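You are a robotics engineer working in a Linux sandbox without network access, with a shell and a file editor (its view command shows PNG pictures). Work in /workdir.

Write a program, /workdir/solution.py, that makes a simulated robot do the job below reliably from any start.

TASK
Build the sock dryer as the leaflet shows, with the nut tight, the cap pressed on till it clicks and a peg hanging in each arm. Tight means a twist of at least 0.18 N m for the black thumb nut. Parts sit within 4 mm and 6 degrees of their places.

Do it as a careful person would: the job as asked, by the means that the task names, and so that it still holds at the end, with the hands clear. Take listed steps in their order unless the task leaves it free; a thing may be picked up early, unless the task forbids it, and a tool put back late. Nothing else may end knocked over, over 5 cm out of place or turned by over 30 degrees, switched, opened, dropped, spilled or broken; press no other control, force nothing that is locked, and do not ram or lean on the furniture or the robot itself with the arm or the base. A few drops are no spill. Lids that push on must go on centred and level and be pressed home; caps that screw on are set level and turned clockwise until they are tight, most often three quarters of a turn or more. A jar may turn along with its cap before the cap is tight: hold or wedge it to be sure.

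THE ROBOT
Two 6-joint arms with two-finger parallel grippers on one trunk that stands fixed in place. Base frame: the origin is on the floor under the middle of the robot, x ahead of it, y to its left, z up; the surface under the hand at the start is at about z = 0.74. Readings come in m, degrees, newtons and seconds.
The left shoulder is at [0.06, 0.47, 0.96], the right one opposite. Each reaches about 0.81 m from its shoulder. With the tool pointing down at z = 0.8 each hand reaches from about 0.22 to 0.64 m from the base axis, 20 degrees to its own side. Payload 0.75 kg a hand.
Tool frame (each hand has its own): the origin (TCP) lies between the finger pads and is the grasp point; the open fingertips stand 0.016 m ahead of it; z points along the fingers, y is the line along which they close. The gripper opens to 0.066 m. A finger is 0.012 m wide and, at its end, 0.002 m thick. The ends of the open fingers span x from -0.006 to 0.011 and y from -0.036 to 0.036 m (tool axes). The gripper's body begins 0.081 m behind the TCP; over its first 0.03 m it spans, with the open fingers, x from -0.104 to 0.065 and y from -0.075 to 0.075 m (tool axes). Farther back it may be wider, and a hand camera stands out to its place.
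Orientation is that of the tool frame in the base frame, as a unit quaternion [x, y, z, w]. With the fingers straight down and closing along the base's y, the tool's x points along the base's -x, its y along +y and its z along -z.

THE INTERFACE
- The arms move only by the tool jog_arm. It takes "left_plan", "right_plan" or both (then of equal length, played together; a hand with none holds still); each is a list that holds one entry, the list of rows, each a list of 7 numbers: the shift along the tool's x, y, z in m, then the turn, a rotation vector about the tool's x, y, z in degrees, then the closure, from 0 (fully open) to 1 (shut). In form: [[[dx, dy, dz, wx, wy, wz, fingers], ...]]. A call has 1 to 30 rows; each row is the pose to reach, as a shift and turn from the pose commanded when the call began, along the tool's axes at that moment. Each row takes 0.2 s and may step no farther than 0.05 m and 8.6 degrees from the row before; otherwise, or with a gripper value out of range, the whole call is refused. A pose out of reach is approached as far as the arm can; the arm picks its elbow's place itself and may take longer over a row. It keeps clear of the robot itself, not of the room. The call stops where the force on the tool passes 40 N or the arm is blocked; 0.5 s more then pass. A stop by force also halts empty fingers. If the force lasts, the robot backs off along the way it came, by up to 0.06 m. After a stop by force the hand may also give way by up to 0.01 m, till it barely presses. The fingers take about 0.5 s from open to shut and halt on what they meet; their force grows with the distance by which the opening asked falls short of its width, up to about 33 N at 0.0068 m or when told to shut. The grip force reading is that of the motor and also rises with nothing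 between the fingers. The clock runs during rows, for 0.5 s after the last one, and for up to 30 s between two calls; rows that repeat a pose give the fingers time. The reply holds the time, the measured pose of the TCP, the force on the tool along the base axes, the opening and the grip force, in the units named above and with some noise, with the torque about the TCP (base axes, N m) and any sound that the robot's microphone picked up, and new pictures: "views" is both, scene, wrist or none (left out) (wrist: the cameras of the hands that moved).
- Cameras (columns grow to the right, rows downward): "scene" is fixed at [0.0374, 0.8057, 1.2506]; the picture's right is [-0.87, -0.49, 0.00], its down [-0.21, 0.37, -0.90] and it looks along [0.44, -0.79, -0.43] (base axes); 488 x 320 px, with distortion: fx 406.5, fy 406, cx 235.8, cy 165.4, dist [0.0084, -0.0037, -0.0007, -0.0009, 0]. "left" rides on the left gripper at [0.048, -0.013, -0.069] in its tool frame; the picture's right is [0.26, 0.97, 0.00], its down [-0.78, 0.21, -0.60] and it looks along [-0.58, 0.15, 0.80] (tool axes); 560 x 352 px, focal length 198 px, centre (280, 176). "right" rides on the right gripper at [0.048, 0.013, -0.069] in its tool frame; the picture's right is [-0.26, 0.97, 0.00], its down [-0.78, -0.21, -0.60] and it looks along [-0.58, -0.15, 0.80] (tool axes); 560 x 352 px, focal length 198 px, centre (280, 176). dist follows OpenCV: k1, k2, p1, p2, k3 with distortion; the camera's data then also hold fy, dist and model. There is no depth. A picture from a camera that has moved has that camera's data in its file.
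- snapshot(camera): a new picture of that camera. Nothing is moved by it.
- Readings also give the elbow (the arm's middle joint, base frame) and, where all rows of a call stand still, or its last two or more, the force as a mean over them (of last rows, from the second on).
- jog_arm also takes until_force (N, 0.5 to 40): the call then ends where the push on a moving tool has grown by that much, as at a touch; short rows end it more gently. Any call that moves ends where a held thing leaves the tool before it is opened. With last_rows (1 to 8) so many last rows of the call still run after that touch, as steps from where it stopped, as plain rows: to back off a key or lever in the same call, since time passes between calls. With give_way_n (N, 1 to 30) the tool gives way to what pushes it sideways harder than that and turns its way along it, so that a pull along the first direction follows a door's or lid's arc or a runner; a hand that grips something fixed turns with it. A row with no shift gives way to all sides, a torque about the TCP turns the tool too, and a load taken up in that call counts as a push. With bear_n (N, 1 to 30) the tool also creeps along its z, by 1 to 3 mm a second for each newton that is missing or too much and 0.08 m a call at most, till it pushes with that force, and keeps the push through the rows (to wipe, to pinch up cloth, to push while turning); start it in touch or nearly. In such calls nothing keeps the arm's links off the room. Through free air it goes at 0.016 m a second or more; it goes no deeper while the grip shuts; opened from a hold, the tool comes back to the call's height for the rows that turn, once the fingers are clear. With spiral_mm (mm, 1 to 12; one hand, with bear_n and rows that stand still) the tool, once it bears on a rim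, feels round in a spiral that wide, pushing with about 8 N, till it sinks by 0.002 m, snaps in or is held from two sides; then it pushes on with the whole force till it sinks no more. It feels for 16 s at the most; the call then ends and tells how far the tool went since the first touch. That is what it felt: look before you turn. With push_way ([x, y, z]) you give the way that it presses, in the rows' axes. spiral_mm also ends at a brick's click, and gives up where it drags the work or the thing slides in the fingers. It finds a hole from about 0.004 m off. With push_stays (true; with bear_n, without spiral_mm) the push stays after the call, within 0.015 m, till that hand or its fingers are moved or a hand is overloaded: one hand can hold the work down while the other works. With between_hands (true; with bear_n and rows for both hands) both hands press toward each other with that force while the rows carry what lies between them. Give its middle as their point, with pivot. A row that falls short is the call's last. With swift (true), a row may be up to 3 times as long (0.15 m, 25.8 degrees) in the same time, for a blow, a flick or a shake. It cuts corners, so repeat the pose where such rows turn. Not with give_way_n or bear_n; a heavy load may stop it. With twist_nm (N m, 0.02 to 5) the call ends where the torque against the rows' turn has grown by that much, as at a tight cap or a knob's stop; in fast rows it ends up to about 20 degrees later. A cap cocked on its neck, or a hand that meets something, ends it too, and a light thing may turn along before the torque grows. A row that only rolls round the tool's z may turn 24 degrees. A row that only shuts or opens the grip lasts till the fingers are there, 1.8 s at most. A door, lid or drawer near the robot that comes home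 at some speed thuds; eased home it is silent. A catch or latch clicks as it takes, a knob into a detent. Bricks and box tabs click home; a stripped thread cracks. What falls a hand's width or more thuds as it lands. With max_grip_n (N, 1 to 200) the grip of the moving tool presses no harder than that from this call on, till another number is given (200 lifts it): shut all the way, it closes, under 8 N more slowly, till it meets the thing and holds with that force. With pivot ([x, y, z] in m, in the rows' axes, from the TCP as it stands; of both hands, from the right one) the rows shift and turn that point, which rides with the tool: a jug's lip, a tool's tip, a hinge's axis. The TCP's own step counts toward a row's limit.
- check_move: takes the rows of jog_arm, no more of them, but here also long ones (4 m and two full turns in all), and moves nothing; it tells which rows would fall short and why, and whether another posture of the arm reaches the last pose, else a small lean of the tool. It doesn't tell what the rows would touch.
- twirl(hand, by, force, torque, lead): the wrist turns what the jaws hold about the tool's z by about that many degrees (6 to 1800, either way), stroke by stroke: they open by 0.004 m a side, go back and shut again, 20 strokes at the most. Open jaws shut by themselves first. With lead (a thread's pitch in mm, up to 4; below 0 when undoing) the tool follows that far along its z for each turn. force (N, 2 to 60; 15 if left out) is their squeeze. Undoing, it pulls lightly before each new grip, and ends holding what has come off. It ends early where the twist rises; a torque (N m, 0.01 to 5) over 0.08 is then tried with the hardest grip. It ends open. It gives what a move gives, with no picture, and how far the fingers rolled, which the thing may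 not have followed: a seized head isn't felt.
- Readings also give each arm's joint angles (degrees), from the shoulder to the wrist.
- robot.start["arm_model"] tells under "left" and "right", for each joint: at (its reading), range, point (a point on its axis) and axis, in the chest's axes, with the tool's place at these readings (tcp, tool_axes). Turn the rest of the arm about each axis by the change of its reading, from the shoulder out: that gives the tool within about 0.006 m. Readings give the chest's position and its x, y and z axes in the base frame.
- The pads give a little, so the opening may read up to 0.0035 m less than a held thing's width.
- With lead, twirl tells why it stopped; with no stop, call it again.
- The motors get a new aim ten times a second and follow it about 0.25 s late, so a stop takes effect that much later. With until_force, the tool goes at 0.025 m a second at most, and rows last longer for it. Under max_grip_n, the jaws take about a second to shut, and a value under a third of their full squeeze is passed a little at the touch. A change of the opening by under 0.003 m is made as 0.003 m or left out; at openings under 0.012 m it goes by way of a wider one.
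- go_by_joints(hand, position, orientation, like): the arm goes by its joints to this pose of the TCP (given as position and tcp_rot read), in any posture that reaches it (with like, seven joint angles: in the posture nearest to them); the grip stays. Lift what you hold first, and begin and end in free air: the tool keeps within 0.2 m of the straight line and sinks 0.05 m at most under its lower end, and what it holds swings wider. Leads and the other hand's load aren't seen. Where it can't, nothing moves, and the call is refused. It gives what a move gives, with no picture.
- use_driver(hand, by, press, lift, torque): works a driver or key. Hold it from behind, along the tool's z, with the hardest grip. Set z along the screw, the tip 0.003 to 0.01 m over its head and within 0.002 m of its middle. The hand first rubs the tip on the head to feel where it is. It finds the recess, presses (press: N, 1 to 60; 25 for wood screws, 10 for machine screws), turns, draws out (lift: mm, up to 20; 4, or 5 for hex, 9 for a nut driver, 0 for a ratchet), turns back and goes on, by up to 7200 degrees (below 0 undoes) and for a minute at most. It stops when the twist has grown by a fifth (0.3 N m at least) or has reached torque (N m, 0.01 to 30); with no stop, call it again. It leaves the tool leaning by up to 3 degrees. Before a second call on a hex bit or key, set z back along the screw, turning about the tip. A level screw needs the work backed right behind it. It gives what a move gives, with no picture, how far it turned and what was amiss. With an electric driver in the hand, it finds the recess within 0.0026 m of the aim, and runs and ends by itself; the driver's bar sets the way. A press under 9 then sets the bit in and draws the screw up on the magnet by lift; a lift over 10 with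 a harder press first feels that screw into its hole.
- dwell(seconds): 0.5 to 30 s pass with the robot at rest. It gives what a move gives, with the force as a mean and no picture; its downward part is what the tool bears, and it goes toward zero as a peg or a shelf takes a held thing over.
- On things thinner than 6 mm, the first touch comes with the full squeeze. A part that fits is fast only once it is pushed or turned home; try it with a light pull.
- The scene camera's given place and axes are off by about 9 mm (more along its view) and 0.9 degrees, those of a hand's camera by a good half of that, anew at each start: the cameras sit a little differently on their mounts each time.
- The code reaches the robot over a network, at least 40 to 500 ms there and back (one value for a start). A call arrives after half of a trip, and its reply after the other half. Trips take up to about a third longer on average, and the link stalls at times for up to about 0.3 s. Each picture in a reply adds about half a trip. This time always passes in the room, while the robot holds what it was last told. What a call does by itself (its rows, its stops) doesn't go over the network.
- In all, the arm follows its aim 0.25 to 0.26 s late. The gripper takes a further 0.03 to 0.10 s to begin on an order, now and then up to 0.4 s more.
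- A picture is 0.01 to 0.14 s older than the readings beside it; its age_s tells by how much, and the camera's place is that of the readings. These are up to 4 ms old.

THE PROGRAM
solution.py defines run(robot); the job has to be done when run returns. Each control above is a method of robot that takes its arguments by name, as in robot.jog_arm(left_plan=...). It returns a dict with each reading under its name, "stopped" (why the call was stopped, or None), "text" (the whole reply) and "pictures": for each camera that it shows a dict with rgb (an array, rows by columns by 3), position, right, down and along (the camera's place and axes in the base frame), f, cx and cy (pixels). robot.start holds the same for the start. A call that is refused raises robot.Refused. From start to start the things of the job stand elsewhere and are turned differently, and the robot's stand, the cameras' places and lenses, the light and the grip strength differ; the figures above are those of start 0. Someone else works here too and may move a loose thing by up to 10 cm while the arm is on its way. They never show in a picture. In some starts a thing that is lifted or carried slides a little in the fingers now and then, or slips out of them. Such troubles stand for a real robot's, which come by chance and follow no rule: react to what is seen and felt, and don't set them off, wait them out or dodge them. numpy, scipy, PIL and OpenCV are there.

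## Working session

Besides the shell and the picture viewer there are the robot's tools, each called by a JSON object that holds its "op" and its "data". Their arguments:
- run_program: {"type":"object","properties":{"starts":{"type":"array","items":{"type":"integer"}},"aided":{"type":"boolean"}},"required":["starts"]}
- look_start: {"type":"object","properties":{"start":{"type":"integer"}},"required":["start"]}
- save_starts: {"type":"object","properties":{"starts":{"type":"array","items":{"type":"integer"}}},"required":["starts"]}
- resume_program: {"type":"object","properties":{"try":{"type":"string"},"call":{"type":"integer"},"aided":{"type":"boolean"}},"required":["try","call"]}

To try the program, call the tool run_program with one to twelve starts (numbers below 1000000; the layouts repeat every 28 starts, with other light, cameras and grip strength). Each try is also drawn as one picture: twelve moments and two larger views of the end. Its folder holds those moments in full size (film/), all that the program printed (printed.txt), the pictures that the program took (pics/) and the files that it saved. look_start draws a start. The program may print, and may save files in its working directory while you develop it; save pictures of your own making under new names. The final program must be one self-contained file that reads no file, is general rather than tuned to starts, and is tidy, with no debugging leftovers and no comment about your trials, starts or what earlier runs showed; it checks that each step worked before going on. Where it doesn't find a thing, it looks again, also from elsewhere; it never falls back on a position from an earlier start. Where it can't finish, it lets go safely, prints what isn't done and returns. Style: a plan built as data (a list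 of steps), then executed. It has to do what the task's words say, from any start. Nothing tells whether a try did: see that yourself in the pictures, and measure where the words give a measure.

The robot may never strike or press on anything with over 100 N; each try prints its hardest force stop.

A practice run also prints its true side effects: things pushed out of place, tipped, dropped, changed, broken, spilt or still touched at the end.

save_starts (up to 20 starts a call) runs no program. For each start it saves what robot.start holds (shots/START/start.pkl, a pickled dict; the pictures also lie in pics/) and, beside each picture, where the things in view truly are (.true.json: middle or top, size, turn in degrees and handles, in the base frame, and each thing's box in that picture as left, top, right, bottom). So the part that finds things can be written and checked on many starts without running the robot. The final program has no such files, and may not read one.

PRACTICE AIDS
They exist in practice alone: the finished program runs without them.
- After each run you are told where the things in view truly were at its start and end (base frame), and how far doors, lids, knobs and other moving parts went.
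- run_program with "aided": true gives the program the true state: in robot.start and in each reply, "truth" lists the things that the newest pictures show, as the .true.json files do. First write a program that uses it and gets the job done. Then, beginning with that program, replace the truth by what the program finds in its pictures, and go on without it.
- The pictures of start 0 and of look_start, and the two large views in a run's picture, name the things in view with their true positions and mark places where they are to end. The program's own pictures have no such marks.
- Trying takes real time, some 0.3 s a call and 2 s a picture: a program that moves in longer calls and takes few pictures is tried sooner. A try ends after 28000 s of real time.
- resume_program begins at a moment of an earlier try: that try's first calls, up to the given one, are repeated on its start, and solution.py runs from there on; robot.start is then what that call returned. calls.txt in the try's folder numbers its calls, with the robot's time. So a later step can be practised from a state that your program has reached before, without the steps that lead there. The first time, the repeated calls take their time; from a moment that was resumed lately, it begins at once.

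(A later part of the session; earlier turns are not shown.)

```bash
cd /workdir; cat src/f_search.py src/g_plan.py
```

```text
# ---------------------------------------------------------------- finding parts

VOXEL = 0.002
ROUND = turn(2, np.arange(0, 360, 10) * DEG)
RANDOM = np.random.default_rng(0)
DEMANDS = (0.74, 0.74, 0.74, 0.64, 0.56)
LOOSE = np.r_[np.full(3, 0.003), np.full(3, 8 * DEG)]
# How parts may lie, as turns about their own x and y, and which poses look nearly alike.
LIES = dict(arm=[(0, 0), (0, 10), (180, 0), (90, -5), (-90, -5), (90, -11), (-90, -11)], sleeve=[(0, 0), (90, 0)], disc=[(0, 0)],
            dish=[(0, 0), (0, 0), (108, 0), (146, 0), (180, 0)], hub=[(0, 0), (0, 0), (90, 0), (180, 0)],
            nut=[(0, 0), (37, 0), (180, 0)], cap=[(0, 0), (90, 0), (180, 0)], peg=[(0, 0), (81, 0), (81, 0), (180, 0)])
TWINS = dict(arm=at(z=0.0096) @ turn(0, np.array([90, 180, 270]) * DEG) @ at(z=-0.0096),
             hub=np.r_[turn(2, np.array([15, 30, 45]) * DEG), turn(0, np.pi) @ turn(2, np.array([0, 15, 30, 45]) * DEG)],
             nut=at(z=0.0062) @ turn(0, [np.pi]), cap=turn(0, [np.pi]), peg=turn(2, [np.pi / 2]))


def ground(points):
    """The height of table, board, rails or base under points given in the board's frame."""
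    x, y = points[..., 0], points[..., 1]
    rails = (abs(abs(x - 0.0421) - 0.026) < 0.004) & (abs(y - 0.29) < 0.135)
    return np.select([rails, np.hypot(x, y) < 0.04, np.hypot(x, y) < BASE_RADIUS, over_board(x, y) > 0], [0.7696, 0.7736, BASE_TOP, BOARD], TABLE)


class Volume:
    """How much each place over a stretch of the table has a colour in all the pictures that show it."""

    def __init__(self, pictures, colour, layout, low, high):
        self.layout, self.low, self.count = layout, low, ((high - low) / VOXEL).astype(int)
        total, weight = np.zeros(self.count[::-1], np.float32), np.full(self.count[::-1], 0.25, np.float32)
        x, y = np.meshgrid(*[low[k] + VOXEL * np.arange(self.count[k]) for k in (0, 1)])
        for picture in pictures:
            camera = inv(layout) @ picture.T
            K = np.array([[picture.f, 0, picture.centre[0]], [0, picture.f, picture.centre[1]], [0, 0, 1]]) @ inv(camera)[:3]
            near = 0.04 / ((x - camera[0, 3]) ** 2 + (y - camera[1, 3]) ** 2 + (BOARD - camera[2, 3]) ** 2)
            near = (near * (K[2, 0] * x + K[2, 1] * y + K[2, 2] * BOARD + K[2, 3] > 0.03)).astype(np.float32)
            layers = np.dstack([picture.colour(colour) * picture.view, picture.view])
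            for k in range(self.count[2]):
                plane = np.c_[K[:, :2] * VOXEL, K @ [*low[:2], low[2] + k * VOXEL, 1]]
                seen = cv2.warpPerspective(layers, plane, self.count[:2], flags=cv2.WARP_INVERSE_MAP | cv2.INTER_LINEAR)
                total[k] += seen[..., 0] * near
                weight[k] += seen[..., 1] * near
        total /= weight
        total *= (x < LEAFLET[0]) | (y > LEAFLET[1])
        self.values = total.T

    def cells(self, points):
        return tuple(np.moveaxis(np.clip((points - self.low) / VOXEL + 0.5, 0, self.count - 1).astype(np.int32), -1, 0))

    def erase(self, thing, fading=0.8):
        for shift in np.array(grid(*[[-0.002, 0, 0.002]] * 3)).T:
            self.values[self.cells(carry(inv(self.layout), thing.points()) + shift)] *= fading

    def guesses(self, kind, count):
        """Poses at which a part rests on the ground, lies within the colour and has none around it."""
        shape = SHAPES[kind]
        share = 1 + 3 * abs(shape.skin[:, 5]) * (kind == 'sleeve')
        skin = RANDOM.choice(shape.skin, min(80, len(share)), replace=False, p=share / share.sum())
        core, halo = skin[:, :3] - 0.001 * skin[:, 3:], skin[:, :3] + 0.006 * skin[:, 3:]
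        halo = halo[depth_in(shape.solids, halo).max(1) < -0.004]
        feet = np.r_[RANDOM.permutation(shape.corners)[:40], skin[:30, :3]]

        def gap(T):
            points = carry(T, feet)
            return (points[..., 2] - ground(points)).min(-1)

        def merit(T):
            if len(T) > 1000:
                return np.concatenate([merit(some) for some in np.array_split(T, 12)])
            lit = 0.15 + np.maximum(T[..., 2, :3] @ skin[:, 3:].T, 0)
            return np.average(self.values[self.cells(carry(T, core))], -1, lit) - 0.7 * self.values[self.cells(carry(T, halo))].mean(-1)

        coarse = self.values[::2, ::2, 4:]
        salient = np.maximum(coarse - 0.8 * uniform_filter(coarse, (23, 23, 1)), 0) ** 3
        spots = np.unravel_index(np.searchsorted(np.cumsum(salient, dtype=float), RANDOM.random(12000) * salient.sum(dtype=float)), salient.shape)
        lies = RANDOM.choice(LIES[kind], 12000) * DEG
        T = turn(2, RANDOM.uniform(0, 2 * np.pi, 12000)) @ turn(1, lies[:, 1]) @ turn(0, lies[:, 0])
        T[:, :3, 3] = self.low + VOXEL * np.transpose(spots) * [2, 2, 1] - (T[:, :3, :3] @ RANDOM.choice(core, 12000)[..., None])[..., 0]
        T[:, 2, 3] -= gap(T)
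        marks = core[:6] if kind == 'arm' else np.zeros((1, 3))
        for keep, size in zip((300, 300, 200, 200, 100, 100, 60, 60, 60, 60), np.geomspace(1, 0.25, 10)):
            T = T[distinct(T, merit(T), marks, keep, 0.006)]
            steps = RANDOM.normal(size=(len(T), 16, 6)) * LOOSE * size * (np.arange(16) > 0)[:, None]
            steps[..., 3:5] *= RANDOM.random((len(T), 16, 1)) < 0.5
            T = T[:, None] @ pose(steps)
            T = T[np.arange(len(T)), (merit(T) - 15 * np.maximum(abs(gap(T)) - 0.002, 0)).argmax(1)]
        T = T[distinct(T, merit(T), marks, count, 0.012)]
        return self.layout @ T[merit(T) > max(0.08, 0.4 * merit(T).max())]


def distinct(poses, merits, marks, count, gap):
    """The best poses that differ by a gap at the marks."""
    order = np.argsort(-merits)[:3000]
    places, kept = carry(poses[order], marks), []
    while len(order) and len(kept) < count:
        kept.append(order[0])
        others = norm(places - places[0]).mean(1) > gap
        order, places = order[others], places[others]
    return kept


def best_views(pictures, thing, count):
    """The pictures that show a thing largest."""
    points = carry(thing.T, thing.shape.corners[::3])
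    size = [(picture.lookup(picture.view, uv) * (depth > 0)).mean() / norm(picture.place - thing.place)
            for picture in pictures for uv, depth in [picture.project(points)]]
    return [pictures[i] for i in np.argsort(size)[::-1][:count] if size[i] > 1]


def likeness(thing, pictures, blinds):
    """The share of a thing's upper faces that shows in its colour."""
    skin, found = thing.skin(), []
    for picture in pictures:
        facing = (skin[:, 5] > 0.5) & ((skin[:, 3:] * unit(picture.place - skin[:, :3])).sum(1) > 0.2)
        points = skin[facing, :3][picture.shows(skin[facing, :3], [thing, *blinds])]
        found += list(picture.lookup(picture.colour(thing.shape.colour), picture.project(points)[0]))
    return np.sum(found) / (len(found) + 3)


def refine(thing, pictures, blinds, rounds=((3, 2, 1.5), (1.5, 1, 1))):
    """Fits a thing's edges to the pictures and rates how well it is seen."""
    for widths in rounds:
        found = fit(pictures, [thing], {thing: widths[0] * LOOSE}, widths, None, blinds=blinds)
    doubt = dict(hub=0.05, dish=0.05, nut=0.04, cap=0.04).get(thing.kind, 0) * (thing.T[2, 2] < -0.5)
    thing.rating = rate(found[thing]) * ramp(likeness(thing, pictures, blinds), -0.2, 0.7) - doubt
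    return thing


def best_twin(thing, pictures, blinds):
    """The best fit among the poses that look like a thing's; a small part may lie any way."""
    while thing.rating > 0.3:
        twins = list(thing.T @ TWINS.get(thing.kind, [EYE]))
        if thing.kind in ('cap', 'nut', 'sleeve') and thing.rating < 0.78:
            twins += [at(*thing.place) @ spin @ turn(0, roll * DEG) for roll, _ in LIES[thing.kind] for spin in ROUND[::3 if roll % 180 else 36]]
        best = max((refine(Thing(thing.kind, twin), pictures, blinds) for twin in twins), key=lambda twin: twin.rating)
        if best.rating < thing.rating + 0.015:
            break
        thing = best
    return thing


def pin(part, pictures, things, play, starts, enough=0.8):
    """Fits a part, with the things that ride on it, from one starting pose after another; the later ones must fit clearly better."""
    group, fits = [part] + [thing for thing in things if part in thing.chain()[1:]], []
    for start, doubt in zip(starts, [0, *np.linspace(0.04, 0.07, len(starts))]):
        part.local = part.home = start
        doubt += 0.06 * (part.base is not None and apart(start, starts[0])[1] > 14 * DEG)
        for widths in ((4, 3, 2), (1.5, 1.5, 1)):
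            found = fit(pictures, group, {part: play}, widths, None, blinds=[thing for thing in things if thing not in group])
        fits.append((rate(*found.values()) - doubt, rate(*found.values()), part.local, start))
        _, part.rating, part.local, part.home = max(fits, key=lambda fit: fit[0])
        if len(fits) >= 4 and part.rating > enough:
            break


def search(kind, pictures, volume, known, count):
    """Up to so many parts of a kind that the pictures show besides the known things."""
    found, rated, demands = [], [], list(DEMANDS)
    while len(found) < count and demands:
        demand = demands.pop(0)
        for T in [*volume.guesses(kind, 3 + 2 * (count - len(found))), *volume.layout @ RACK[:6 * (kind == 'peg' and not rated)]]:
            views = best_views(pictures, Thing(kind, T), 5)
            rated.append(best_twin(refine(Thing(kind, T), views, known + found), views, known + found))
            if rated[-1].rating < 0.5:
                volume.erase(rated[-1], 0.98)
        rated = [thing for thing in rated if thing.rating > min(DEMANDS) and (inv(volume.layout) @ thing.T)[0, 3] > TABLE_EDGE + 0.008]
        for thing in sorted(rated, key=lambda thing: -thing.rating):
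            overlap = max((depth_in(other.solids(), thing.points()).max(1) > -0.002).mean() for other in known + found if other.kind != 'board')
            if thing.rating > demand and overlap < 0.25 and len(found) < count:
                found.append(thing)
                volume.erase(thing)
                demands = list(DEMANDS)
    return found


# ---------------------------------------------------------------- planning

EITHER_WAY = np.r_[ROUND, ROUND @ turn(0, np.pi)]
SYMMETRY = dict(dish=ROUND, sleeve=EITHER_WAY, hub=ROUND[::6], arm=ROUND[:1], disc=EITHER_WAY, nut=ROUND, cap=ROUND, peg=ROUND[::18])
HANDOVER_COST, STOPOVER_COST = 3, 20
PICK_LIFT, RELEASE_ROOM, RING_WIDTH = 0.06, 0.009, 0.0264
ALOFT = at(z=2)
JOINT_SPREAD = np.array([0.6, 0.5, 0.7, 1, 1, 1])
Pick = namedtuple('Pick', 'part arm q aim grasp width opening')


def tool_at(place, heading, tilt, roll):
    """The tool with its pads at a place, tilted from straight down towards a heading (degrees)."""
    return place @ turn(2, heading * DEG) @ turn(1, -tilt * DEG) @ DOWN @ turn(2, roll * DEG) @ at(*-PAD)


def opening(width, room=0.016):
    return np.minimum(width + room, OPEN)


def backed(tool, distance=0.05):
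    """The tool drawn back from a grasp, along its fingers and a little upwards."""
    return tool @ at(*distance * unit(np.array([0.3 * tool[2, 0], 0, -1])))


@cache
def grasps(kind):
    """The ways to hold a part: the tool's pose in the part's frame, the width held, and a cost."""
    def family(width, cost, xs, zs, headings, tilts, frame=EYE):
        x, z, heading, tilt, roll = grid(xs, zs, headings, tilts, [0, 180])
        return tool_at(at(x, 0, z) @ frame, heading, tilt, roll), np.full(len(x), width), cost(x, z, abs(tilt)) + 0 * x

    upper, every = np.arange(0, 91, 10), np.arange(0, 181, 10)
    if kind == 'arm':
        sets = [family(0.0092, lambda x, z, tilt: 12 * (x + 0.04) + tilt / 150, [-0.04, -0.02, 0, 0.015], [0.01], [0], np.arange(-165, 181, 15)),
                family(RING_WIDTH, lambda x, z, tilt: 2, [RING], [0.012], [135, 155, 180, 205, 225], np.arange(15, 76, 15)),
                *[family(0.0129, lambda x, z, tilt: 10 * (x + 0.04) + 100 * rise + tilt / 150, xs, [0.0096], [0], np.arange(-60, 61, 15),
                         turn(0, side * DEG) @ at(z=rise)) for side in (90, -90) for xs, rise in (([-0.025, -0.005, 0.015], 0), ([RING], 0.009))]]
    elif kind == 'peg':
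        sets = [family(0.022, lambda x, z, tilt: tilt / 200, [0], [0.027], np.arange(0, 180, 30), np.arange(0, 106, 15)),
                family(0.0072, lambda x, z, tilt: 0.5, [0], [0.009, 0.004], [0], np.arange(60, 136, 15))]
    else:
        width, middle, heights, headings, tilts = dict(
            dish=(0.0254, 0.008, [0.008, 0.014], [0], every), sleeve=(0.026, 0, [-0.01, 0, 0.008, 0.014], [0], upper),
            hub=(0.058, 0, [0, 0.006], [0, 15, 30, 45], every), disc=(0.0542, 0, [0.0015, 0.003, 0.0045], [0], upper),
            nut=(0.0312, 0.003, [0.003, 0.005], [0], every), cap=(0.017, -0.002, [-0.002, 0.001], [0], every))[kind]
        sets = [family(width, lambda x, z, tilt: abs(z - middle) / np.ptp(SHAPES[kind].corners[:, 2]) * 2 + tilt / 200, [0], heights, headings, tilts)]
    tools, widths, costs = map(np.concatenate, zip(*sets))
    part = Space(EYE, [Thing(kind, ALOFT).points()])
    clear = [part.hand_gap(ALOFT @ tool, width + 0.006) > 0.001 and part.hand_gap(ALOFT @ tool @ at(z=-0.015), opening(width)) > 0.002
             for tool, width in zip(tools, widths)]
    return tools[clear], widths[clear], costs[clear]


def cheapest(bounds, price, patience=10 ** 6):
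    """The cheapest choice, given what each costs at least and a function that gives a choice's cost and result."""
    best = np.inf, None
    for index in zip(*np.unravel_index(np.argsort(bounds, axis=None)[:patience], np.shape(bounds))):
        if not bounds[index] < best[0] - 0.1:
            break
        best = min(best, price(*index), key=lambda choice: choice[0])
    return best


def shortest(lengths):
    """The shortest way from the first node of a graph to the second, or None."""
    before, way = dijkstra(lengths, indices=1, return_predecessors=True)[1], [0]
    while way[-1] >= 0 and way[-1] != 1:
        way.append(before[way[-1]])
    return way if way[-1] == 1 else None


def ease(arm, tools):
    """The better posture for each tool pose, and how awkward it is; the arm's whim varies that, so that a failed choice isn't repeated."""
    q = np.nan_to_num(arm.postures(tools))
    margin = (np.minimum(q - LOW, HIGH - q) * [1, 4, 1, 1, 1, 1]).min(-1)
    cost = (2 * ramp(q[..., 2], 55 * DEG, 22 * DEG) ** 2 + 2 * ramp(abs(q[..., 4]), 28 * DEG, 8 * DEG) + ramp(margin, 25 * DEG, 5 * DEG)
            + 0.1 * abs(q[..., 3]) + 0.03 * abs(q[..., 5]) + np.sin(4 * q + arm.whim[0]) @ arm.whim[1])
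    over_table = (tools[..., 2, :3] @ PALM.corners.T).min(-1) + tools[..., 2, 3] > TABLE
    cost = np.where((margin > 5 * DEG) & (q[..., 2] > 22 * DEG) & (abs(q[..., 4]) > 8 * DEG) & over_table, cost, np.inf)
    return np.where((cost[0] <= cost[1])[..., None], q[0], q[1]), cost.min(0)


class Space:
    """Obstacles as points over the table."""

    def __init__(self, layout, points):
        self.layout, self.to_board, self.points = layout, inv(layout), np.concatenate(points).astype(np.float32)
< truncated lines 265-317 >
...stops[1:] + [stop - [0, lift * DEG, 0, 0, 0, 0] for stop, lift in [(q, 8), *product(stops, [20])]]

    def route(self, arm, goal):
        """Postures that lead the arm to a goal, with its load over the table and as much room round it as can be had."""
        ends = [self.gap(arm, q, arm.width, arm.held, -1) - 0.002 for q in (arm.q, goal)]
        front = min(max(0.2, self.layout[0, 3] - 0.2 if arm.held else 0), arm.place[0], arm.tool(goal)[0, 3]) - 0.01

        @cache
        def free(a, b, room):
            path = arm.between([stops[a], stops[b]], 0.015)
            tools = arm.tool(path)
            near = [ends[k] + 0.25 * np.maximum(apart(tools, arm.tool(stops[k]))[0] - 0.03, 0) for k in (0, 1)]
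            needs = np.minimum(np.minimum(*near), room)
            return tools[:, 0, 3].min() > front and all(self.gap(arm, path[i], arm.width, arm.held) >= needs[i] for i in RANDOM.permutation(len(path)))

        stops, seeds = [arm.q, goal], [arm.q, goal, *arm.trail, *self.stopovers(arm, arm.q), *self.stopovers(arm, goal)]
        samples = seeds[2:] + [arm.q + (goal - arm.q) * RANDOM.random() + RANDOM.normal(size=6) * spread * JOINT_SPREAD - [0, 0.2, 0, 0, 0, 0]
                               for spread in np.linspace(0.1, 0.7, 70)]
        for room in (0.02, 0.012, 0.007):
            stops += [q for q in np.clip(samples, LOW + [0.1, 0.1, 0.4, 0.1, 0.1, 0.1], HIGH - 0.02)
                      if arm.tool(q)[0, 3] > front and self.gap(arm, q, arm.width, arm.held) > min(room, min(ends) + 0.008)]
            lengths = norm((np.array(stops)[:, None] - stops) * [1, 1, 1, 0.4, 0.4, 0.2]) + 0.1
            while (way := shortest(lengths)):
                blocked = next((pair for pair in zip(way, way[1:]) if not free(*sorted(pair), room)), None)
                if not blocked:
                    return [stops[i] for i in way[1:]]
                lengths[blocked] = lengths[blocked[::-1]] = np.inf
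            samples = RANDOM.choice(seeds, 50) + RANDOM.normal(size=(50, 6)) * 0.2 * JOINT_SPREAD
        raise Blocked(f'no free way for the {arm.side} arm')


class Reach:
    """For each grasp (rows), the best of some tool poses (columns) for an arm to come to, open at and rise from."""

    def __init__(self, space, arm, tools, extra_costs, openings, lift, can_shut=lambda k, tool: True):
        self.space, self.arm, self.tools, self.lift, self.can_shut = space, arm, tools, lift, can_shut
        self.q, costs = ease(arm, tools)
        self.costs, self.openings = costs + extra_costs, np.broadcast_to(openings, costs.shape)
        self.bounds = self.costs.min(1)
        self.best = cache(lambda k: cheapest(self.costs[k], lambda s: self.price(k, s)))

    def price(self, k, s):
        q, tool = self.q[k, s], self.tools[k, s]
        cost = self.costs[k, s] + self.space.stroke(self.arm, q, [backed(tool)], self.openings[k, s])
        if cost == np.inf or not self.can_shut(k, tool):
            return np.inf, s
        return cost + self.space.stroke(self.arm, q, [at(z=self.lift) @ tool], self.openings[k, s]), s


def hand_points(tool, width):
    return np.concatenate([thing.points()[::2 if thing.kind == 'palm' else 1] for thing in hand_at(tool, width)])


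def passing_cost(first, first_width, second, second_width):
    """How well two hands get along on one part (inf: they would touch)."""
    gap = ROOM
    for a, a_width, b, b_width in ((first, first_width, second, second_width), (second, second_width, first, first_width)):
        if gap > 0.003:
            space = Space(EYE, [hand_points(ALOFT @ a, a_width)])
            gap = min(gap, *[space.hand_gap(ALOFT @ b @ at(z=-back), width) for back, width in ((0, b_width), (0, opening(b_width)), (0.025, opening(b_width)))])
    return HANDOVER_COST + 1.5 * ramp(gap, 0.012, 0.003) + ramp(first[:3, 2] @ second[:3, 2], 0, 0.8) if gap > 0.003 else np.inf


class Chooser:
    """Chooses the hands and grasps that bring a part to its seat, which it enters from some height (lift) above."""

    def __init__(self, space, arms, kind, seat, lift):
        self.space, self.arms, self.kind, self.lift = space, arms, kind, lift
        self.tools, self.widths, self.costs = grasps(kind)
        self.turns = SYMMETRY[kind][::max(1, len(SYMMETRY[kind]) // 12)]
        # A peg may face any way, and be let go a little above its seat.
        variants = np.concatenate([at(z=z) @ ROUND[::2] for z in (0, 0.006, 0.014, 0.02, 0.025)]) if kind == 'peg' else SYMMETRY[kind]
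        self.goals, self.goal_costs = seat @ variants, 40 * variants[:, 2, 3]
        self.ends = cache(lambda arm: self.reach_goals(arm, self.tools, self.widths))

    def reach_goals(self, arm, tools, widths):
        return Reach(self.space, arm, self.goals @ tools[:, None], self.goal_costs, opening(widths[:, None], RELEASE_ROOM), self.lift)

    def reach_part(self, space, arm, part, daring):
        """A long part that lies flat may be taken askew: it turns as the fingers shut. Daring picks vary more and leave less room."""
        lies = self.kind == 'arm' or abs(part.T[2, 2]) < 0.9
        turns, rest = np.arange(len(SYMMETRY[self.kind])), space.without(part)
        index, skew = grid(turns[::3 if lies and len(turns) > 6 else 1], [0, -15, 15, -30, 30] if lies and self.kind != 'hub' else [0])
        sway, lean, room = EYE, 0.0, 0.011 if self.kind == 'peg' else 0.016
        if daring:
            index, skew, room = RANDOM.choice(index, 400), RANDOM.uniform(-55, 55, 400) * skew.any(), RANDOM.uniform(0.007, 0.016, 400)
            sway = about(PAD, pose(RANDOM.uniform([-0.004, 0, -0.004, 0, -0.17, 0], [0.004, 0, 0.001, 0, 0.17, 0], (400, 6))))
            lean = RANDOM.uniform(-15, 15, 400) * (RANDOM.random(400) < 0.7) * (self.kind != 'arm')
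        holds = SYMMETRY[self.kind][index] @ self.tools[:, None] @ sway
        tools = about((part.T @ holds @ [*PAD, 1])[..., :3], turn(2, skew * DEG)) @ part.T @ holds @ about(PAD, turn(0, lean * DEG))
        by_ring = (self.widths == RING_WIDTH)[:, None]
        holds = np.where(by_ring[..., None, None], inv(part.T) @ tools, holds)
        costs = np.where(abs(skew) > np.where(by_ring, 15, np.where(abs(tools[..., 2, 1]) < 0.5, 90, 0)), np.inf, abs(skew) / 12 + abs(lean) / 8)
        return holds, Reach(space, arm, tools, costs, opening(self.widths[:, None], room + 0.0007 * abs(skew)), PICK_LIFT,
                            lambda k, tool: rest.hand_gap(tool, self.widths[k]) > 0.001)

    def end(self, arm, k):
        return self.ends(arm).best(k)[0] + self.costs[k]

    @cache
    def least_end(self, arm):
        return cheapest(self.ends(arm).bounds + self.costs, lambda k: (self.end(arm, k), k))[0]

    def onward(self, arm, grasp, width, passes):
        """Cost and choice of the other hand's grasp, for a part to be passed on once or twice."""
        tools = self.turns[None] @ self.tools[:, None]
        facing = HANDOVER_COST + ramp(tools[..., :3, 2] @ grasp[:3, 2], 0, 0.8)
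        facing[norm(tools[..., :3, 3] - 0.02 * tools[..., :3, 2] - grasp[:3, 3] + 0.02 * grasp[:3, 2]) < 0.03] = np.inf
        if passes == 1:
            rest, bounds = lambda k, s: self.end(arm.other, k), self.ends(arm.other).bounds + self.costs
        else:
            rest = lambda k, s: self.onward(arm.other, tools[k, s], self.widths[k], 1)[0] + self.costs[k] / 2
            bounds = self.costs / 2 + HANDOVER_COST + self.least_end(arm) + 0.5

        def price(k, s):
            if passes == 1 and rest(k, s) == np.inf:
                return np.inf, None
            cost = passing_cost(grasp, width, tools[k, s], self.widths[k])
            return cost + (rest(k, s) if cost < np.inf else 0), (tools[k, s], self.widths[k])
        return cheapest(facing + bounds[:, None], price, 12 if passes == 2 else 10 ** 6)

    def from_table(self, space, parts, daring=False):
        """The best pick among some parts, or None. As a last resort a part is picked only to be set down elsewhere."""
        starts = [(part, arm, *self.reach_part(space, arm, part, daring)) for part in parts for arm in self.arms]
        bounds = [[reach.bounds + rest for rest in (self.ends(arm).bounds + self.costs, self.costs / 2 + HANDOVER_COST + self.least_end(arm.other) + 0.5,
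                                                    self.costs / 2 + 2 * HANDOVER_COST + self.least_end(arm) + 1, self.costs + STOPOVER_COST)]
                  for _, arm, _, reach in starts]

        def price(i, passes, k):
            part, arm, holds, reach = starts[i]
            cost, s = reach.best(k)
            if cost == np.inf:
                return cost, None
            if passes in (1, 2):
                cost += self.onward(arm, self.tools[k], self.widths[k], passes)[0] + self.costs[k] / 2
            else:
                cost += self.costs[k] + STOPOVER_COST if passes else self.end(arm, k)
            return cost, Pick(part, arm, reach.q[k, s], inv(part.T) @ reach.tools[k, s], holds[k, s], self.widths[k], reach.openings[k, s])
        return cheapest(np.array(bounds), price)[1]

    def from_hand(self, arm):
        """What to do with a held part: no passes with posture and goal, or some with the next grasp and width; or None."""
        def price(passes):
            if passes:
                cost, choice = self.onward(arm, inv(arm.held.local), arm.grip, passes)
                return cost, (passes, choice)
            reach = self.reach_goals(arm, inv(arm.held.local)[None], np.array([arm.grip]))
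            cost, s = reach.best(0)
            return cost, (0, (reach.q[0, s], self.goals[s]))
        return cheapest(np.arange(3) * (HANDOVER_COST + 1.0), price)[1]


def meeting(space, giver, grasp, width):
    """Postures at which one hand offers its part and the other takes it with a grasp, low over the table and with the cameras looking down."""
    count, taker = 8000, giver.other
    poses = space.layout @ at(*RANDOM.uniform([-0.19, -0.25, 0.84], [0, 0.3, 1.1], (count, 3)).T)
    poses[:, :3, :3] = Rotation.random(count, random_state=RANDOM).as_matrix()
    tools = poses @ inv(giver.held.local), poses @ grasp
    (first, first_cost), (second, second_cost) = ease(giver, tools[0]), ease(taker, tools[1])
    costs = first_cost + second_cost + 4 * poses[:, 2, 3] + (tools[0] @ giver.mount)[:, 2, 2] / 2 + (tools[1] @ taker.mount)[:, 2, 2]

    def price(i):
        cost = costs[i]
        for arm, q, wide in ((giver, first[i], giver.grip), (taker, second[i], width)):
            if min(space.gap(arm, q, OPEN, arm.held), arm.tool(q)[0, 3] - 0.2) < 0.022:
                return np.inf, None
            cost += space.stroke(arm, q, [arm.tool(q) @ at(z=-0.06)], OPEN)
        forearms = [carry(arm.frames(q)[1], np.linspace([0, 0, 0], [FOREARM, 0, 0], 8)) for arm, q in ((giver, first[i]), (taker, second[i]))]
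        return cost if norm(forearms[0][:, None] - forearms[1]).min() > 0.16 else np.inf, (first[i], second[i])
    return cheapest(costs, price)[1]


def spare_place(space, arm):
    """A posture at which the hand holds its part just over a free bit of the board, upright and in both hands' reach if it can; or None."""
    count = 8000
    x, y, heading, tilt, roll = RANDOM.uniform([-0.15, -0.38, 0, 0, 0], [0.08, 0.38, 360, 55, 360], (count, 5)).T
    tools = tool_at(space.layout @ at(x, y), heading, tilt, roll)
    load = carry(arm.held.local, arm.held.shape.corners)
    tips = FINGER.corners + [0, opening(arm.grip) / 2, 0]
    lowest = [(tools[:, 2, :3] @ points.T).min(1) for points in (load, tips, tips * [1, -1, 1], PALM.corners)]
    tools[:, 2, 3] = BOARD + 0.005 - np.min(lowest, 0)
    q, costs = ease(arm, tools)
    costs += 100 * (lowest[0] - np.min(lowest, 0)) - 3 * (tools @ arm.held.local)[:, 2, 2]
    costs += 15 * np.maximum(norm(tools[:, :2, 3] - arm.other.shoulder[:2, 3]) - 0.55, 0)

    def price(i):
        room = norm(space.points[:, :2] - (tools[i] @ arm.held.local)[:2, 3]).min() - norm(arm.held.shape.corners).max()
        if room < 0.02:
            return np.inf, None
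        return costs[i] + ramp(room, 0.06, 0.02) + space.stroke(arm, q[i], [at(z=0.05) @ tools[i]], opening(arm.grip)), q[i]
    return cheapest(costs, price)[1]


def viewpoint(space, arm, spot, blinds, distance, elevation, unlike=()):
    """A posture from which the arm's camera sees a spot well, and what the other hand holds, from another side than the given places; or None."""
    count, load = 6000, [arm.other.held] * bool(arm.other.held)
    heading, rise = RANDOM.uniform(0, 2 * np.pi, count), elevation * DEG + RANDOM.normal(size=count) * 12 * DEG
    away = distance * RANDOM.uniform(0.95, 1.6, count) ** 2
    aim = turn(2, RANDOM.uniform(0, 2 * np.pi, count)) @ turn(1, RANDOM.uniform(-25, 25, count) * DEG) @ turn(0, RANDOM.uniform(-29, -20, count) * DEG)
    cameras = at(*spot) @ turn(2, heading) @ turn(1, -rise - np.pi / 2) @ at(z=-away) @ aim
    q, cost = ease(arm, cameras @ inv(arm.mount))
    cost = 0.5 * cost + 1.5 * away / distance + abs(rise - elevation * DEG) * 1.5 + 0.1 * abs(q - arm.q).sum(1) + 0.5 * cameras[:, 2, 2]
    for place in unlike:
        cost += 2 * (unit(cameras[:, :3, 3] - spot) @ unit(place - spot)) ** 2

    def price(i):
        if arm.tool(q[i])[0, 3] < 0.2 or space.gap(arm, q[i], OPEN) < 0.02:
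            return np.inf, None
        sights = [(spot + ring(0.008, 0.002, 8), blinds + load)] + [(carry(part.T, part.shape.corners), blinds) for part in load]
        return cost[i] + 4 * sum(hidden(points, cameras[i, :3, 3], things, 0).mean() for points, things in sights), q[i]
    return cheapest(cost, price, 1500)[1]


def swings(space, arm, nut):
    """Cost and choice (headings, tilt, roll) of a clockwise swing of the hand round the nut."""
    start, span, tilt, roll = grid(np.arange(0, 360, 10), [110, 90, 70, 50, 30], np.arange(20, 91, 10), [0, 180])
    headings = start[:, None] - span[:, None] * np.linspace(0, 1, 9)
    tools = tool_at(at(*nut), headings, tilt[:, None], roll[:, None])
    q, costs = ease(arm, tools)
    costs = costs.max(1) + 150 / span + tilt / 50

    def price(i):
        path = arm.trace(tools[i], q[i, 0])
        if path is None or space.gap(arm, path, 0.046) < 0.002:
            return np.inf, None
        return costs[i] + space.stroke(arm, q[i, 0], [backed(tools[i, 0])], 0.046), (path, headings[i], tilt[i], roll[i])
    return cheapest(costs, price)


def bracing(space, arm, stand):
    """Cost and posture for pressing the shut fingers on the rim of the stand's base."""
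    side, heading, tilt, roll = grid(np.arange(0, 360, 15), np.arange(0, 360, 15), np.arange(20, 66, 5), [0, 180])
    tools = tool_at(stand @ turn(2, side * DEG) @ at(0.061, 0, BASE_TOP + 0.014), heading - side, tilt, roll)
    tools[:, :3, 3] -= 0.005 * tools[:, :3, 2]
    q, costs = ease(arm, tools)
    costs += tilt / 40
    return cheapest(costs, lambda i: (costs[i] + space.stroke(arm, q[i], [backed(tools[i])], 0.004), q[i]))
```

```bash
cd /workdir; sed -n 84,150p src/g_plan.py
```

```text
class Space:
    """Obstacles as points over the table."""

    def __init__(self, layout, points):
        self.layout, self.to_board, self.points = layout, inv(layout), np.concatenate(points).astype(np.float32)
        self.tall = self.points[self.points[:, 2] > 0.8][::3]

    def plus(self, *points):
        return Space(self.layout, [self.points, *points])

    def without(self, thing):
        return Space(self.layout, [self.points[depth_in(thing.solids(), self.points).max(1) < -0.001]])

    def hand_gap(self, tool, width, load=None):
        """How far a hand, and a part that rides on it, stay from the obstacles. The fingertips may graze the table."""
        local = carry(inv(tool).astype(np.float32), self.points)
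        local = local[(abs(local - np.float32([-0.01, 0, -0.07])) < np.float32([0.14, 0.14, 0.2])).all(1)]
        gaps = [PALM.distance(local) - 0.003, FINGER.distance(np.c_[local[:, 0], abs(local[:, 1]) - width / 2, local[:, 2]])]
        tips = FINGER.corners + [0, width / 2, -0.003]
        corners = [tips, tips * [1, -1, 1], PALM.corners * 1.03]
        if load:
            gaps.append(load.shape.distance(carry(inv(load.local), local)))
            corners.append(carry(load.local, load.shape.corners))
        corners = carry(self.to_board @ tool, np.concatenate(corners))
        return min(*gaps, (corners[:, 2] - np.where(over_board(*corners.T[:2]) > -0.004, BOARD, TABLE)).min())

    def gap(self, arm, path, width, load=None, enough=0.0):
        """The least gap of hand and forearm along a path; ends early under enough."""
        least = ROOM
        for _, fore, tool in zip(*arm.frames(np.atleast_2d(path))):
            local = carry(inv(fore), self.tall)
            local[:, 0] -= np.clip(local[:, 0], 0, FOREARM)
            least = min(least, self.hand_gap(tool, width, load), norm(local).min(initial=1) - 0.05)
            if least < enough:
                break
        return least

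    def stroke(self, arm, q, tools, width):
        """What it costs to take the tool from a posture through some poses (inf: it can't be done)."""
        line = [arm.tool(q)]
        if self.hand_gap(line[0], width) < 0.001:
            return np.inf
        for T in tools:
            line += list(blend(line[-1], T, int(apart(line[-1], T)[0] / 0.015) + 1))
        costs = ease(arm, np.array(line))[1]
        if costs.max() == np.inf or (path := arm.trace(line, q)) is None:
            return np.inf
        gap = self.gap(arm, path, width, enough=0.001)
        return costs.max() - costs[0] + 1.5 * ramp(gap, 0.007, 0.001) ** 2 if gap >= 0.001 else np.inf

    def stopovers(self, arm, q):
        """Postures by which an arm may get away from a tight one: back, away from the mast, towards the shoulder, and up."""
        tool, stops = arm.tool(q), [q]
        ways = [backed(tool, 1)[:3, 3] - tool[:3, 3]] + [unit(way * [1, 1, 0]) for way in (tool[:3, 3] - self.layout[:3, 3], arm.shoulder[:3, 3] - tool[:3, 3])]
        for way, distance in product(ways, (0.07, 0.15)):
            if (path := arm.trace(blend(tool, at(*way * distance) @ tool, 6), q)) is not None:
                stops.append(path[-1])
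        return stops[1:] + [stop - [0, lift * DEG, 0, 0, 0, 0] for stop, lift in [(q, 8), *product(stops, [20])]]

    def route(self, arm, goal):
        """Postures that lead the arm to a goal, with its load over the table and as much room round it as can be had."""
        ends = [self.gap(arm, q, arm.width, arm.held, -1) - 0.002 for q in (arm.q, goal)]
        front = min(max(0.2, self.layout[0, 3] - 0.2 if arm.held else 0), arm.place[0], arm.tool(goal)[0, 3]) - 0.01

        @cache
```

```bash
cd /workdir; cat src/h_work.py
```

```text
# ---------------------------------------------------------------- the workplace

COUNTS = dict(dish=1, hub=1, disc=1, arm=6, sleeve=2, nut=1, cap=1, peg=6)
HOME = (0.30, 0.35, 1.06, 0, 0, 0)
# Poses to look from, for the left hand: place, heading, tilt and roll. The right hand mirrors them.
OVERVIEWS = [(0.33, 0.27, 1.06, 0, 0, 0), (0.40, 0.16, 1.06, -40, 10, 0), (0.42, 0.36, 1.06, -80, 25, 0),
             (0.50, 0.25, 1.06, -20, 20, -150), (0.42, 0.2, 1.06, 60, 10, 0)]
# Places on and round the board to look at from near by.
PATCHES = [(-0.13, 0.22), (-0.13, 0.42), (0.02, 0.45), (0.03, 0.3), (0.15, 0.35), (0.15, 0.2), (0.02, 0.17), (-0.05, 0.33),
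           (-0.12, -0.12), (-0.13, -0.35), (0.0, -0.38), (0.13, -0.38), (0.13, -0.2), (0.0, -0.18)]
OUTSKIRTS = [(-0.15, 0.05), (0.13, 0.05), (0.22, 0.25), (0.2, 0.48), (0.0, 0.55), (-0.17, 0.52),
             (-0.17, -0.5), (0.0, -0.52), (0.15, -0.48), (0.12, -0.06), (-0.15, -0.05)]
STAND_PLAY = np.array([0.0015, 0.0015, 1e-4, 1e-3, 1e-3, 1.5 * DEG])
# How loosely parts sit: the point where they bear, millimetres and degrees.
SLACK = dict(hub=(EYE, (0.3, 0.3, 0.7), (0.5, 0.5, 2)), arm=(at(TENON, 0, -0.003), (0.4, 0.4, 0.7), (3, 2, 2)), peg=(at(z=0.018), (1, 1, 1), (3, 3, 20)))


def keep_outs():
    """Walls before the leaflet and before the things at the table's end, in the board's frame."""
    y, z = grid(np.arange(-0.6, LEAFLET[1], 0.012), np.arange(0, 0.26, 0.012))
    x, h = grid(np.arange(-0.22, 0.5, 0.012), np.arange(0, 0.16, 0.012))
    return np.r_[np.c_[LEAFLET[0] + 0.25 * z + 0.2 * np.maximum(y + 0.15, 0), y, TABLE + z], np.c_[x, 0.62 + 0.2 * h, TABLE + h]]


def trunk():
    """The front and the top of the platform that the robot's arms stand on, and their feet."""
    y, way = grid(np.arange(-0.6, 0.601, 0.015), np.arange(-0.105, 0.1, 0.015))
    feet = [ring(0.07, z, 24, 0.06, side) for z in np.arange(0.86, 1.01, 0.015) for side in (-0.47, 0.47)]
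    return np.concatenate([np.c_[0.155 - np.maximum(way, 0), y, 0.845 + np.minimum(way, 0)], *feet])


def resting_play(part):
    return spread(part, at(*part.place), (3, 3, 0.7), (1.2, 1.2, 5))


def gripped_play(arm):
    return spread(arm.held, arm.T @ at(*PAD), (2.5, 0.8, 2.5), (1.5, 5, 1.5))


def seated_play(part):
    bearing, millimetres, degrees = SLACK.get(part.kind, (EYE, (0.3, 0.3, 0.8), (0.7, 0.7, 1)))
    return spread(part, part.T @ bearing, millimetres, degrees)


class Workplace:
    """What is known of the table, and the means to look at it and to get about."""

    def __init__(self, robot):
        self.robot = robot
        self.arms = left, right = Arm(robot, 'left'), Arm(robot, 'right')
        left.other, right.other = right, left
        self.layout = self.board = self.stand = self.vanished = None
        self.loose, self.placed = [], {}

    def things(self):
        return [self.board, self.stand, *self.placed.values(), *self.loose]

    def missing(self, kind):
        return COUNTS[kind] - sum(thing.kind == kind for thing in self.things() + [arm.held for arm in self.arms if arm.held])

    def space(self, arm=None, brushed=()):
        """The obstacles; for an arm that moves now, the other arm is one too. Things that may be brushed count as a little smaller."""
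        points = [thing.points(0.003 * (thing in brushed)) for thing in self.things()] + [carry(self.layout, keep_outs()), trunk()]
        return Space(self.layout, points + ([arm.other.points(arm.other.q)] if arm else []))

    def travel(self, arm, q):
        if q is None:
            raise Setback(f'the {arm.side} arm has no place to go')
        way = self.space(arm).route(arm, q) if self.stand else [q]
        arm.drift, arm.way_out, arm.trail, arm.bias = EYE, None, [arm.q, *way], np.clip(arm.bias, -0.4 * DEG, 0.4 * DEG)
        arm.go(way)
        if not arm.anchored:
            arm.command = None

    def travel_near(self, arm, q, tool):
        """Goes to a tool pose from which a straight way leads to a posture."""
        self.travel(arm, arm.line(q, [tool])[-1])

    def posture(self, arm, x, y, z, heading, tilt, roll):
        q, cost = ease(arm, tool_at(at(x, y * arm.way, z), heading * arm.way, tilt, roll * arm.way))
        return q if cost < np.inf else None

    def go_home(self, arm):
        home = self.posture(arm, *HOME)
        if abs(arm.q - home).max() > 8 * DEG:
            self.travel(arm, home)

    def park(self, arm):
        """Takes an arm out of the way; where it is hemmed in, the other one goes first."""
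        try:
            self.go_home(arm)
        except Blocked:
            self.go_home(arm.other)
            self.go_home(arm)

    def open_up(self, arm):
        """Opens an empty hand as wide as there is room for, to clear its camera's view."""
        if not arm.held and arm.width < OPEN - 0.003 and self.space(arm).hand_gap(arm.T, OPEN) > 0.004:
            arm.fingers(OPEN)

    def snap(self, *arms):
        arms[0].call('dwell', seconds=0.5)
        return [Picture(arm, self.robot.snapshot(camera=arm.side)['pictures'][arm.side]) for arm in arms]

    def view(self, arm, spot, distance, elevation, unlike=(), obstacles=()):
        """Moves a hand to where its camera sees a spot. Tells whether there is such a place."""
        blinds = self.things() + hand_at(arm.other.T, arm.other.width)
        q = viewpoint(self.space(arm).plus(*obstacles), arm, spot, blinds, distance, elevation, unlike)
        if q is not None:
            self.travel(arm, q)
            self.open_up(arm)
        return q is not None

    def tour(self, spots):
        """Pictures of places on the board, each from another side than the one before."""
        pictures = []
        for spot in carry(self.layout, np.array([(x, y, 0.77) for x, y in spots])):
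            arm = self.arms[int(spot[1] < self.layout[1, 3])]
            self.park(arm.other)
            if self.view(arm, spot, 0.19, 70, [picture.place for picture in pictures[-1:]]):
                pictures += self.snap(arm)
        return pictures

    def sight(self, pictures, part=None, play=None, starts=None):
        """Fits new pictures to the known things and the dryer to the pictures; then a part, from some starting poses."""
        holding = [picture for picture in pictures if picture.arm.held]
        for picture in holding:
            picture.arm.held.ride(picture)
        self.stand.home = self.stand.local
        marks = [thing for thing in self.things() if thing is not part]
        free = {self.stand: STAND_PLAY} | {thing: seated_play(thing) for thing in self.placed.values() if thing is not part}
        found = fit(pictures, marks, free, (4, 3, 2, 1.5, 1), 2 * CAMERA_PLAY, blinds=[part] * bool(part))
        dryer = [found[thing] for thing in free]
        if rate(*dryer) < 0.45 and np.sum(dryer, 0)[1] > 100:
            self.find_stand(pictures)
            fit(pictures, marks, free, (2, 1.5, 1), 2 * CAMERA_PLAY, blinds=[part] * bool(part))
        if part:
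            strays = pose(RANDOM.normal(size=(30, 6)) @ play.T * np.linspace(0.5, 4, 30)[:, None])
            pin(part, pictures, marks, play, part.local @ np.array([EYE, *TWINS.get(part.kind, []), *strays]) if starts is None else starts)
            marks, free[part] = [*marks, part], play
        for thing, counts in fit(pictures, marks, free, (1.5, 1, 1)).items():
            thing.rating = rate(counts)
        calibrate(pictures)
        for picture in pictures:
            if abs(picture.arm.q - picture.q).max() < 0.5 * DEG:
                picture.arm.drift = picture.T @ inv(picture.arm.camera(picture.q)) @ picture.arm.drift
        for picture in holding:
            picture.arm.held.ride(picture.arm)

    def find_stand(self, pictures):
        """Looks for the stand round its last known pose; it is taken to have moved only if it fits much better there."""
        before = self.stand.home
        for thing in [*pictures, *self.placed.values()]:
            thing.local = thing.home
        pin(self.stand, pictures, self.things(), 2 * STAND_PLAY, [before])
        rating, strays = self.stand.rating, pose(RANDOM.normal(size=(60, 6)) * [1, 1, 0, 0, 0, 15] * np.linspace(0.003, 0.015, 60)[:, None])
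        places = before @ at(*grid(*[np.arange(-0.11, 0.111, 0.004)] * 2))
        darkest = best_on_wood(pictures, places, np.r_[ring(BASE_RADIUS - 0.006, BASE_TOP), ring(BASE_RADIUS + 0.012, BOARD)], np.repeat([-1, 1], 36))
        pin(self.stand, pictures, self.things(), 2 * STAND_PLAY, [*before @ strays, *darkest @ strays[:20]], 0.65)
        self.stand.local = self.stand.home = self.stand.local if self.stand.rating > rating + 0.15 else before

    def recentre(self):
        """Moves board and arms together, so that the shoulders come to lie where the drawing has them."""
        left, right = bases = [arm.shoulder @ pose(arm.errors[:6]) for arm in self.arms]
        back = at(SHOULDER[0]) @ turn(2, np.arctan2(*(left - right)[:2, 3])) @ at(*-(left + right)[:2, 3] / 2)
        self.layout = back @ self.layout
        for arm, base in zip(self.arms, bases):
            arm.errors[:6] = six(inv(arm.shoulder) @ back @ base)

    def survey(self):
        """Finds the board, calibrates both arms on it and finds the parts."""
        pictures, self.stand = [], None
        for arm in self.arms:
            arm.go([arm.q - [0, 2 * max(0.01, 1.06 - arm.place[2]), 0, 0, 0, 0]])
        for arm in self.arms:
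            self.park(arm.other)
            for view in OVERVIEWS:
                if (q := self.posture(arm, *view)) is not None:
                    self.travel(arm, q)
                    pictures += self.snap(arm)
        self.layout = find_board(pictures)
        align(pictures, self.layout, 40)
        self.recentre()
        self.board, self.stand = Thing('board', self.layout), Thing('mast', self.layout)
        self.loose = [Thing('peg', slot) for slot in self.layout @ RACK]
        pictures += self.tour(PATCHES)
        align(pictures, self.layout, 7)
        for _ in range(2):
            self.gather(pictures, COUNTS)
            fit(pictures, self.things(), {thing: LOOSE for thing in self.loose}, (1.5, 1, 1), 2 * CAMERA_PLAY)
            for picture in pictures:
                picture.arm.sightings.clear()
                fit([picture], self.things(), widths=(1, 1), play=3 * CAMERA_PLAY)
            calibrate(pictures)

    def gather(self, pictures, kinds):
        """Searches the pictures for the parts that are missing."""
        for picture in pictures:
            picture.view = picture.clear(self.things())
        for kind in filter(self.missing, kinds):
            volume = Volume(pictures, SHAPES[kind].colour, self.layout, np.array([-0.26, -0.62, TABLE - 0.002]), np.array([0.32, 0.6, 0.81]))
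            for thing in self.things()[1:]:
                volume.erase(thing)
            self.loose += search(kind, pictures, volume, self.things(), self.missing(kind))

    def look_for(self, kind):
        """Looks for missing parts: round the place where one vanished, then, if none is at hand, all over."""
        tours, pictures = [PATCHES, OUTSKIRTS], []
        if self.vanished:
            tours.insert(0, carry(inv(self.layout), self.vanished.place + ring(0.05, 0, 4))[:, :2])
        for spots in tours:
            if spots is tours[0] and self.vanished or not any(part.kind == kind for part in self.loose):
                new = self.tour(spots)
                for picture in new:
                    self.sight([picture])
                pictures += new
                self.gather(pictures, [kind])
        self.vanished = None
```

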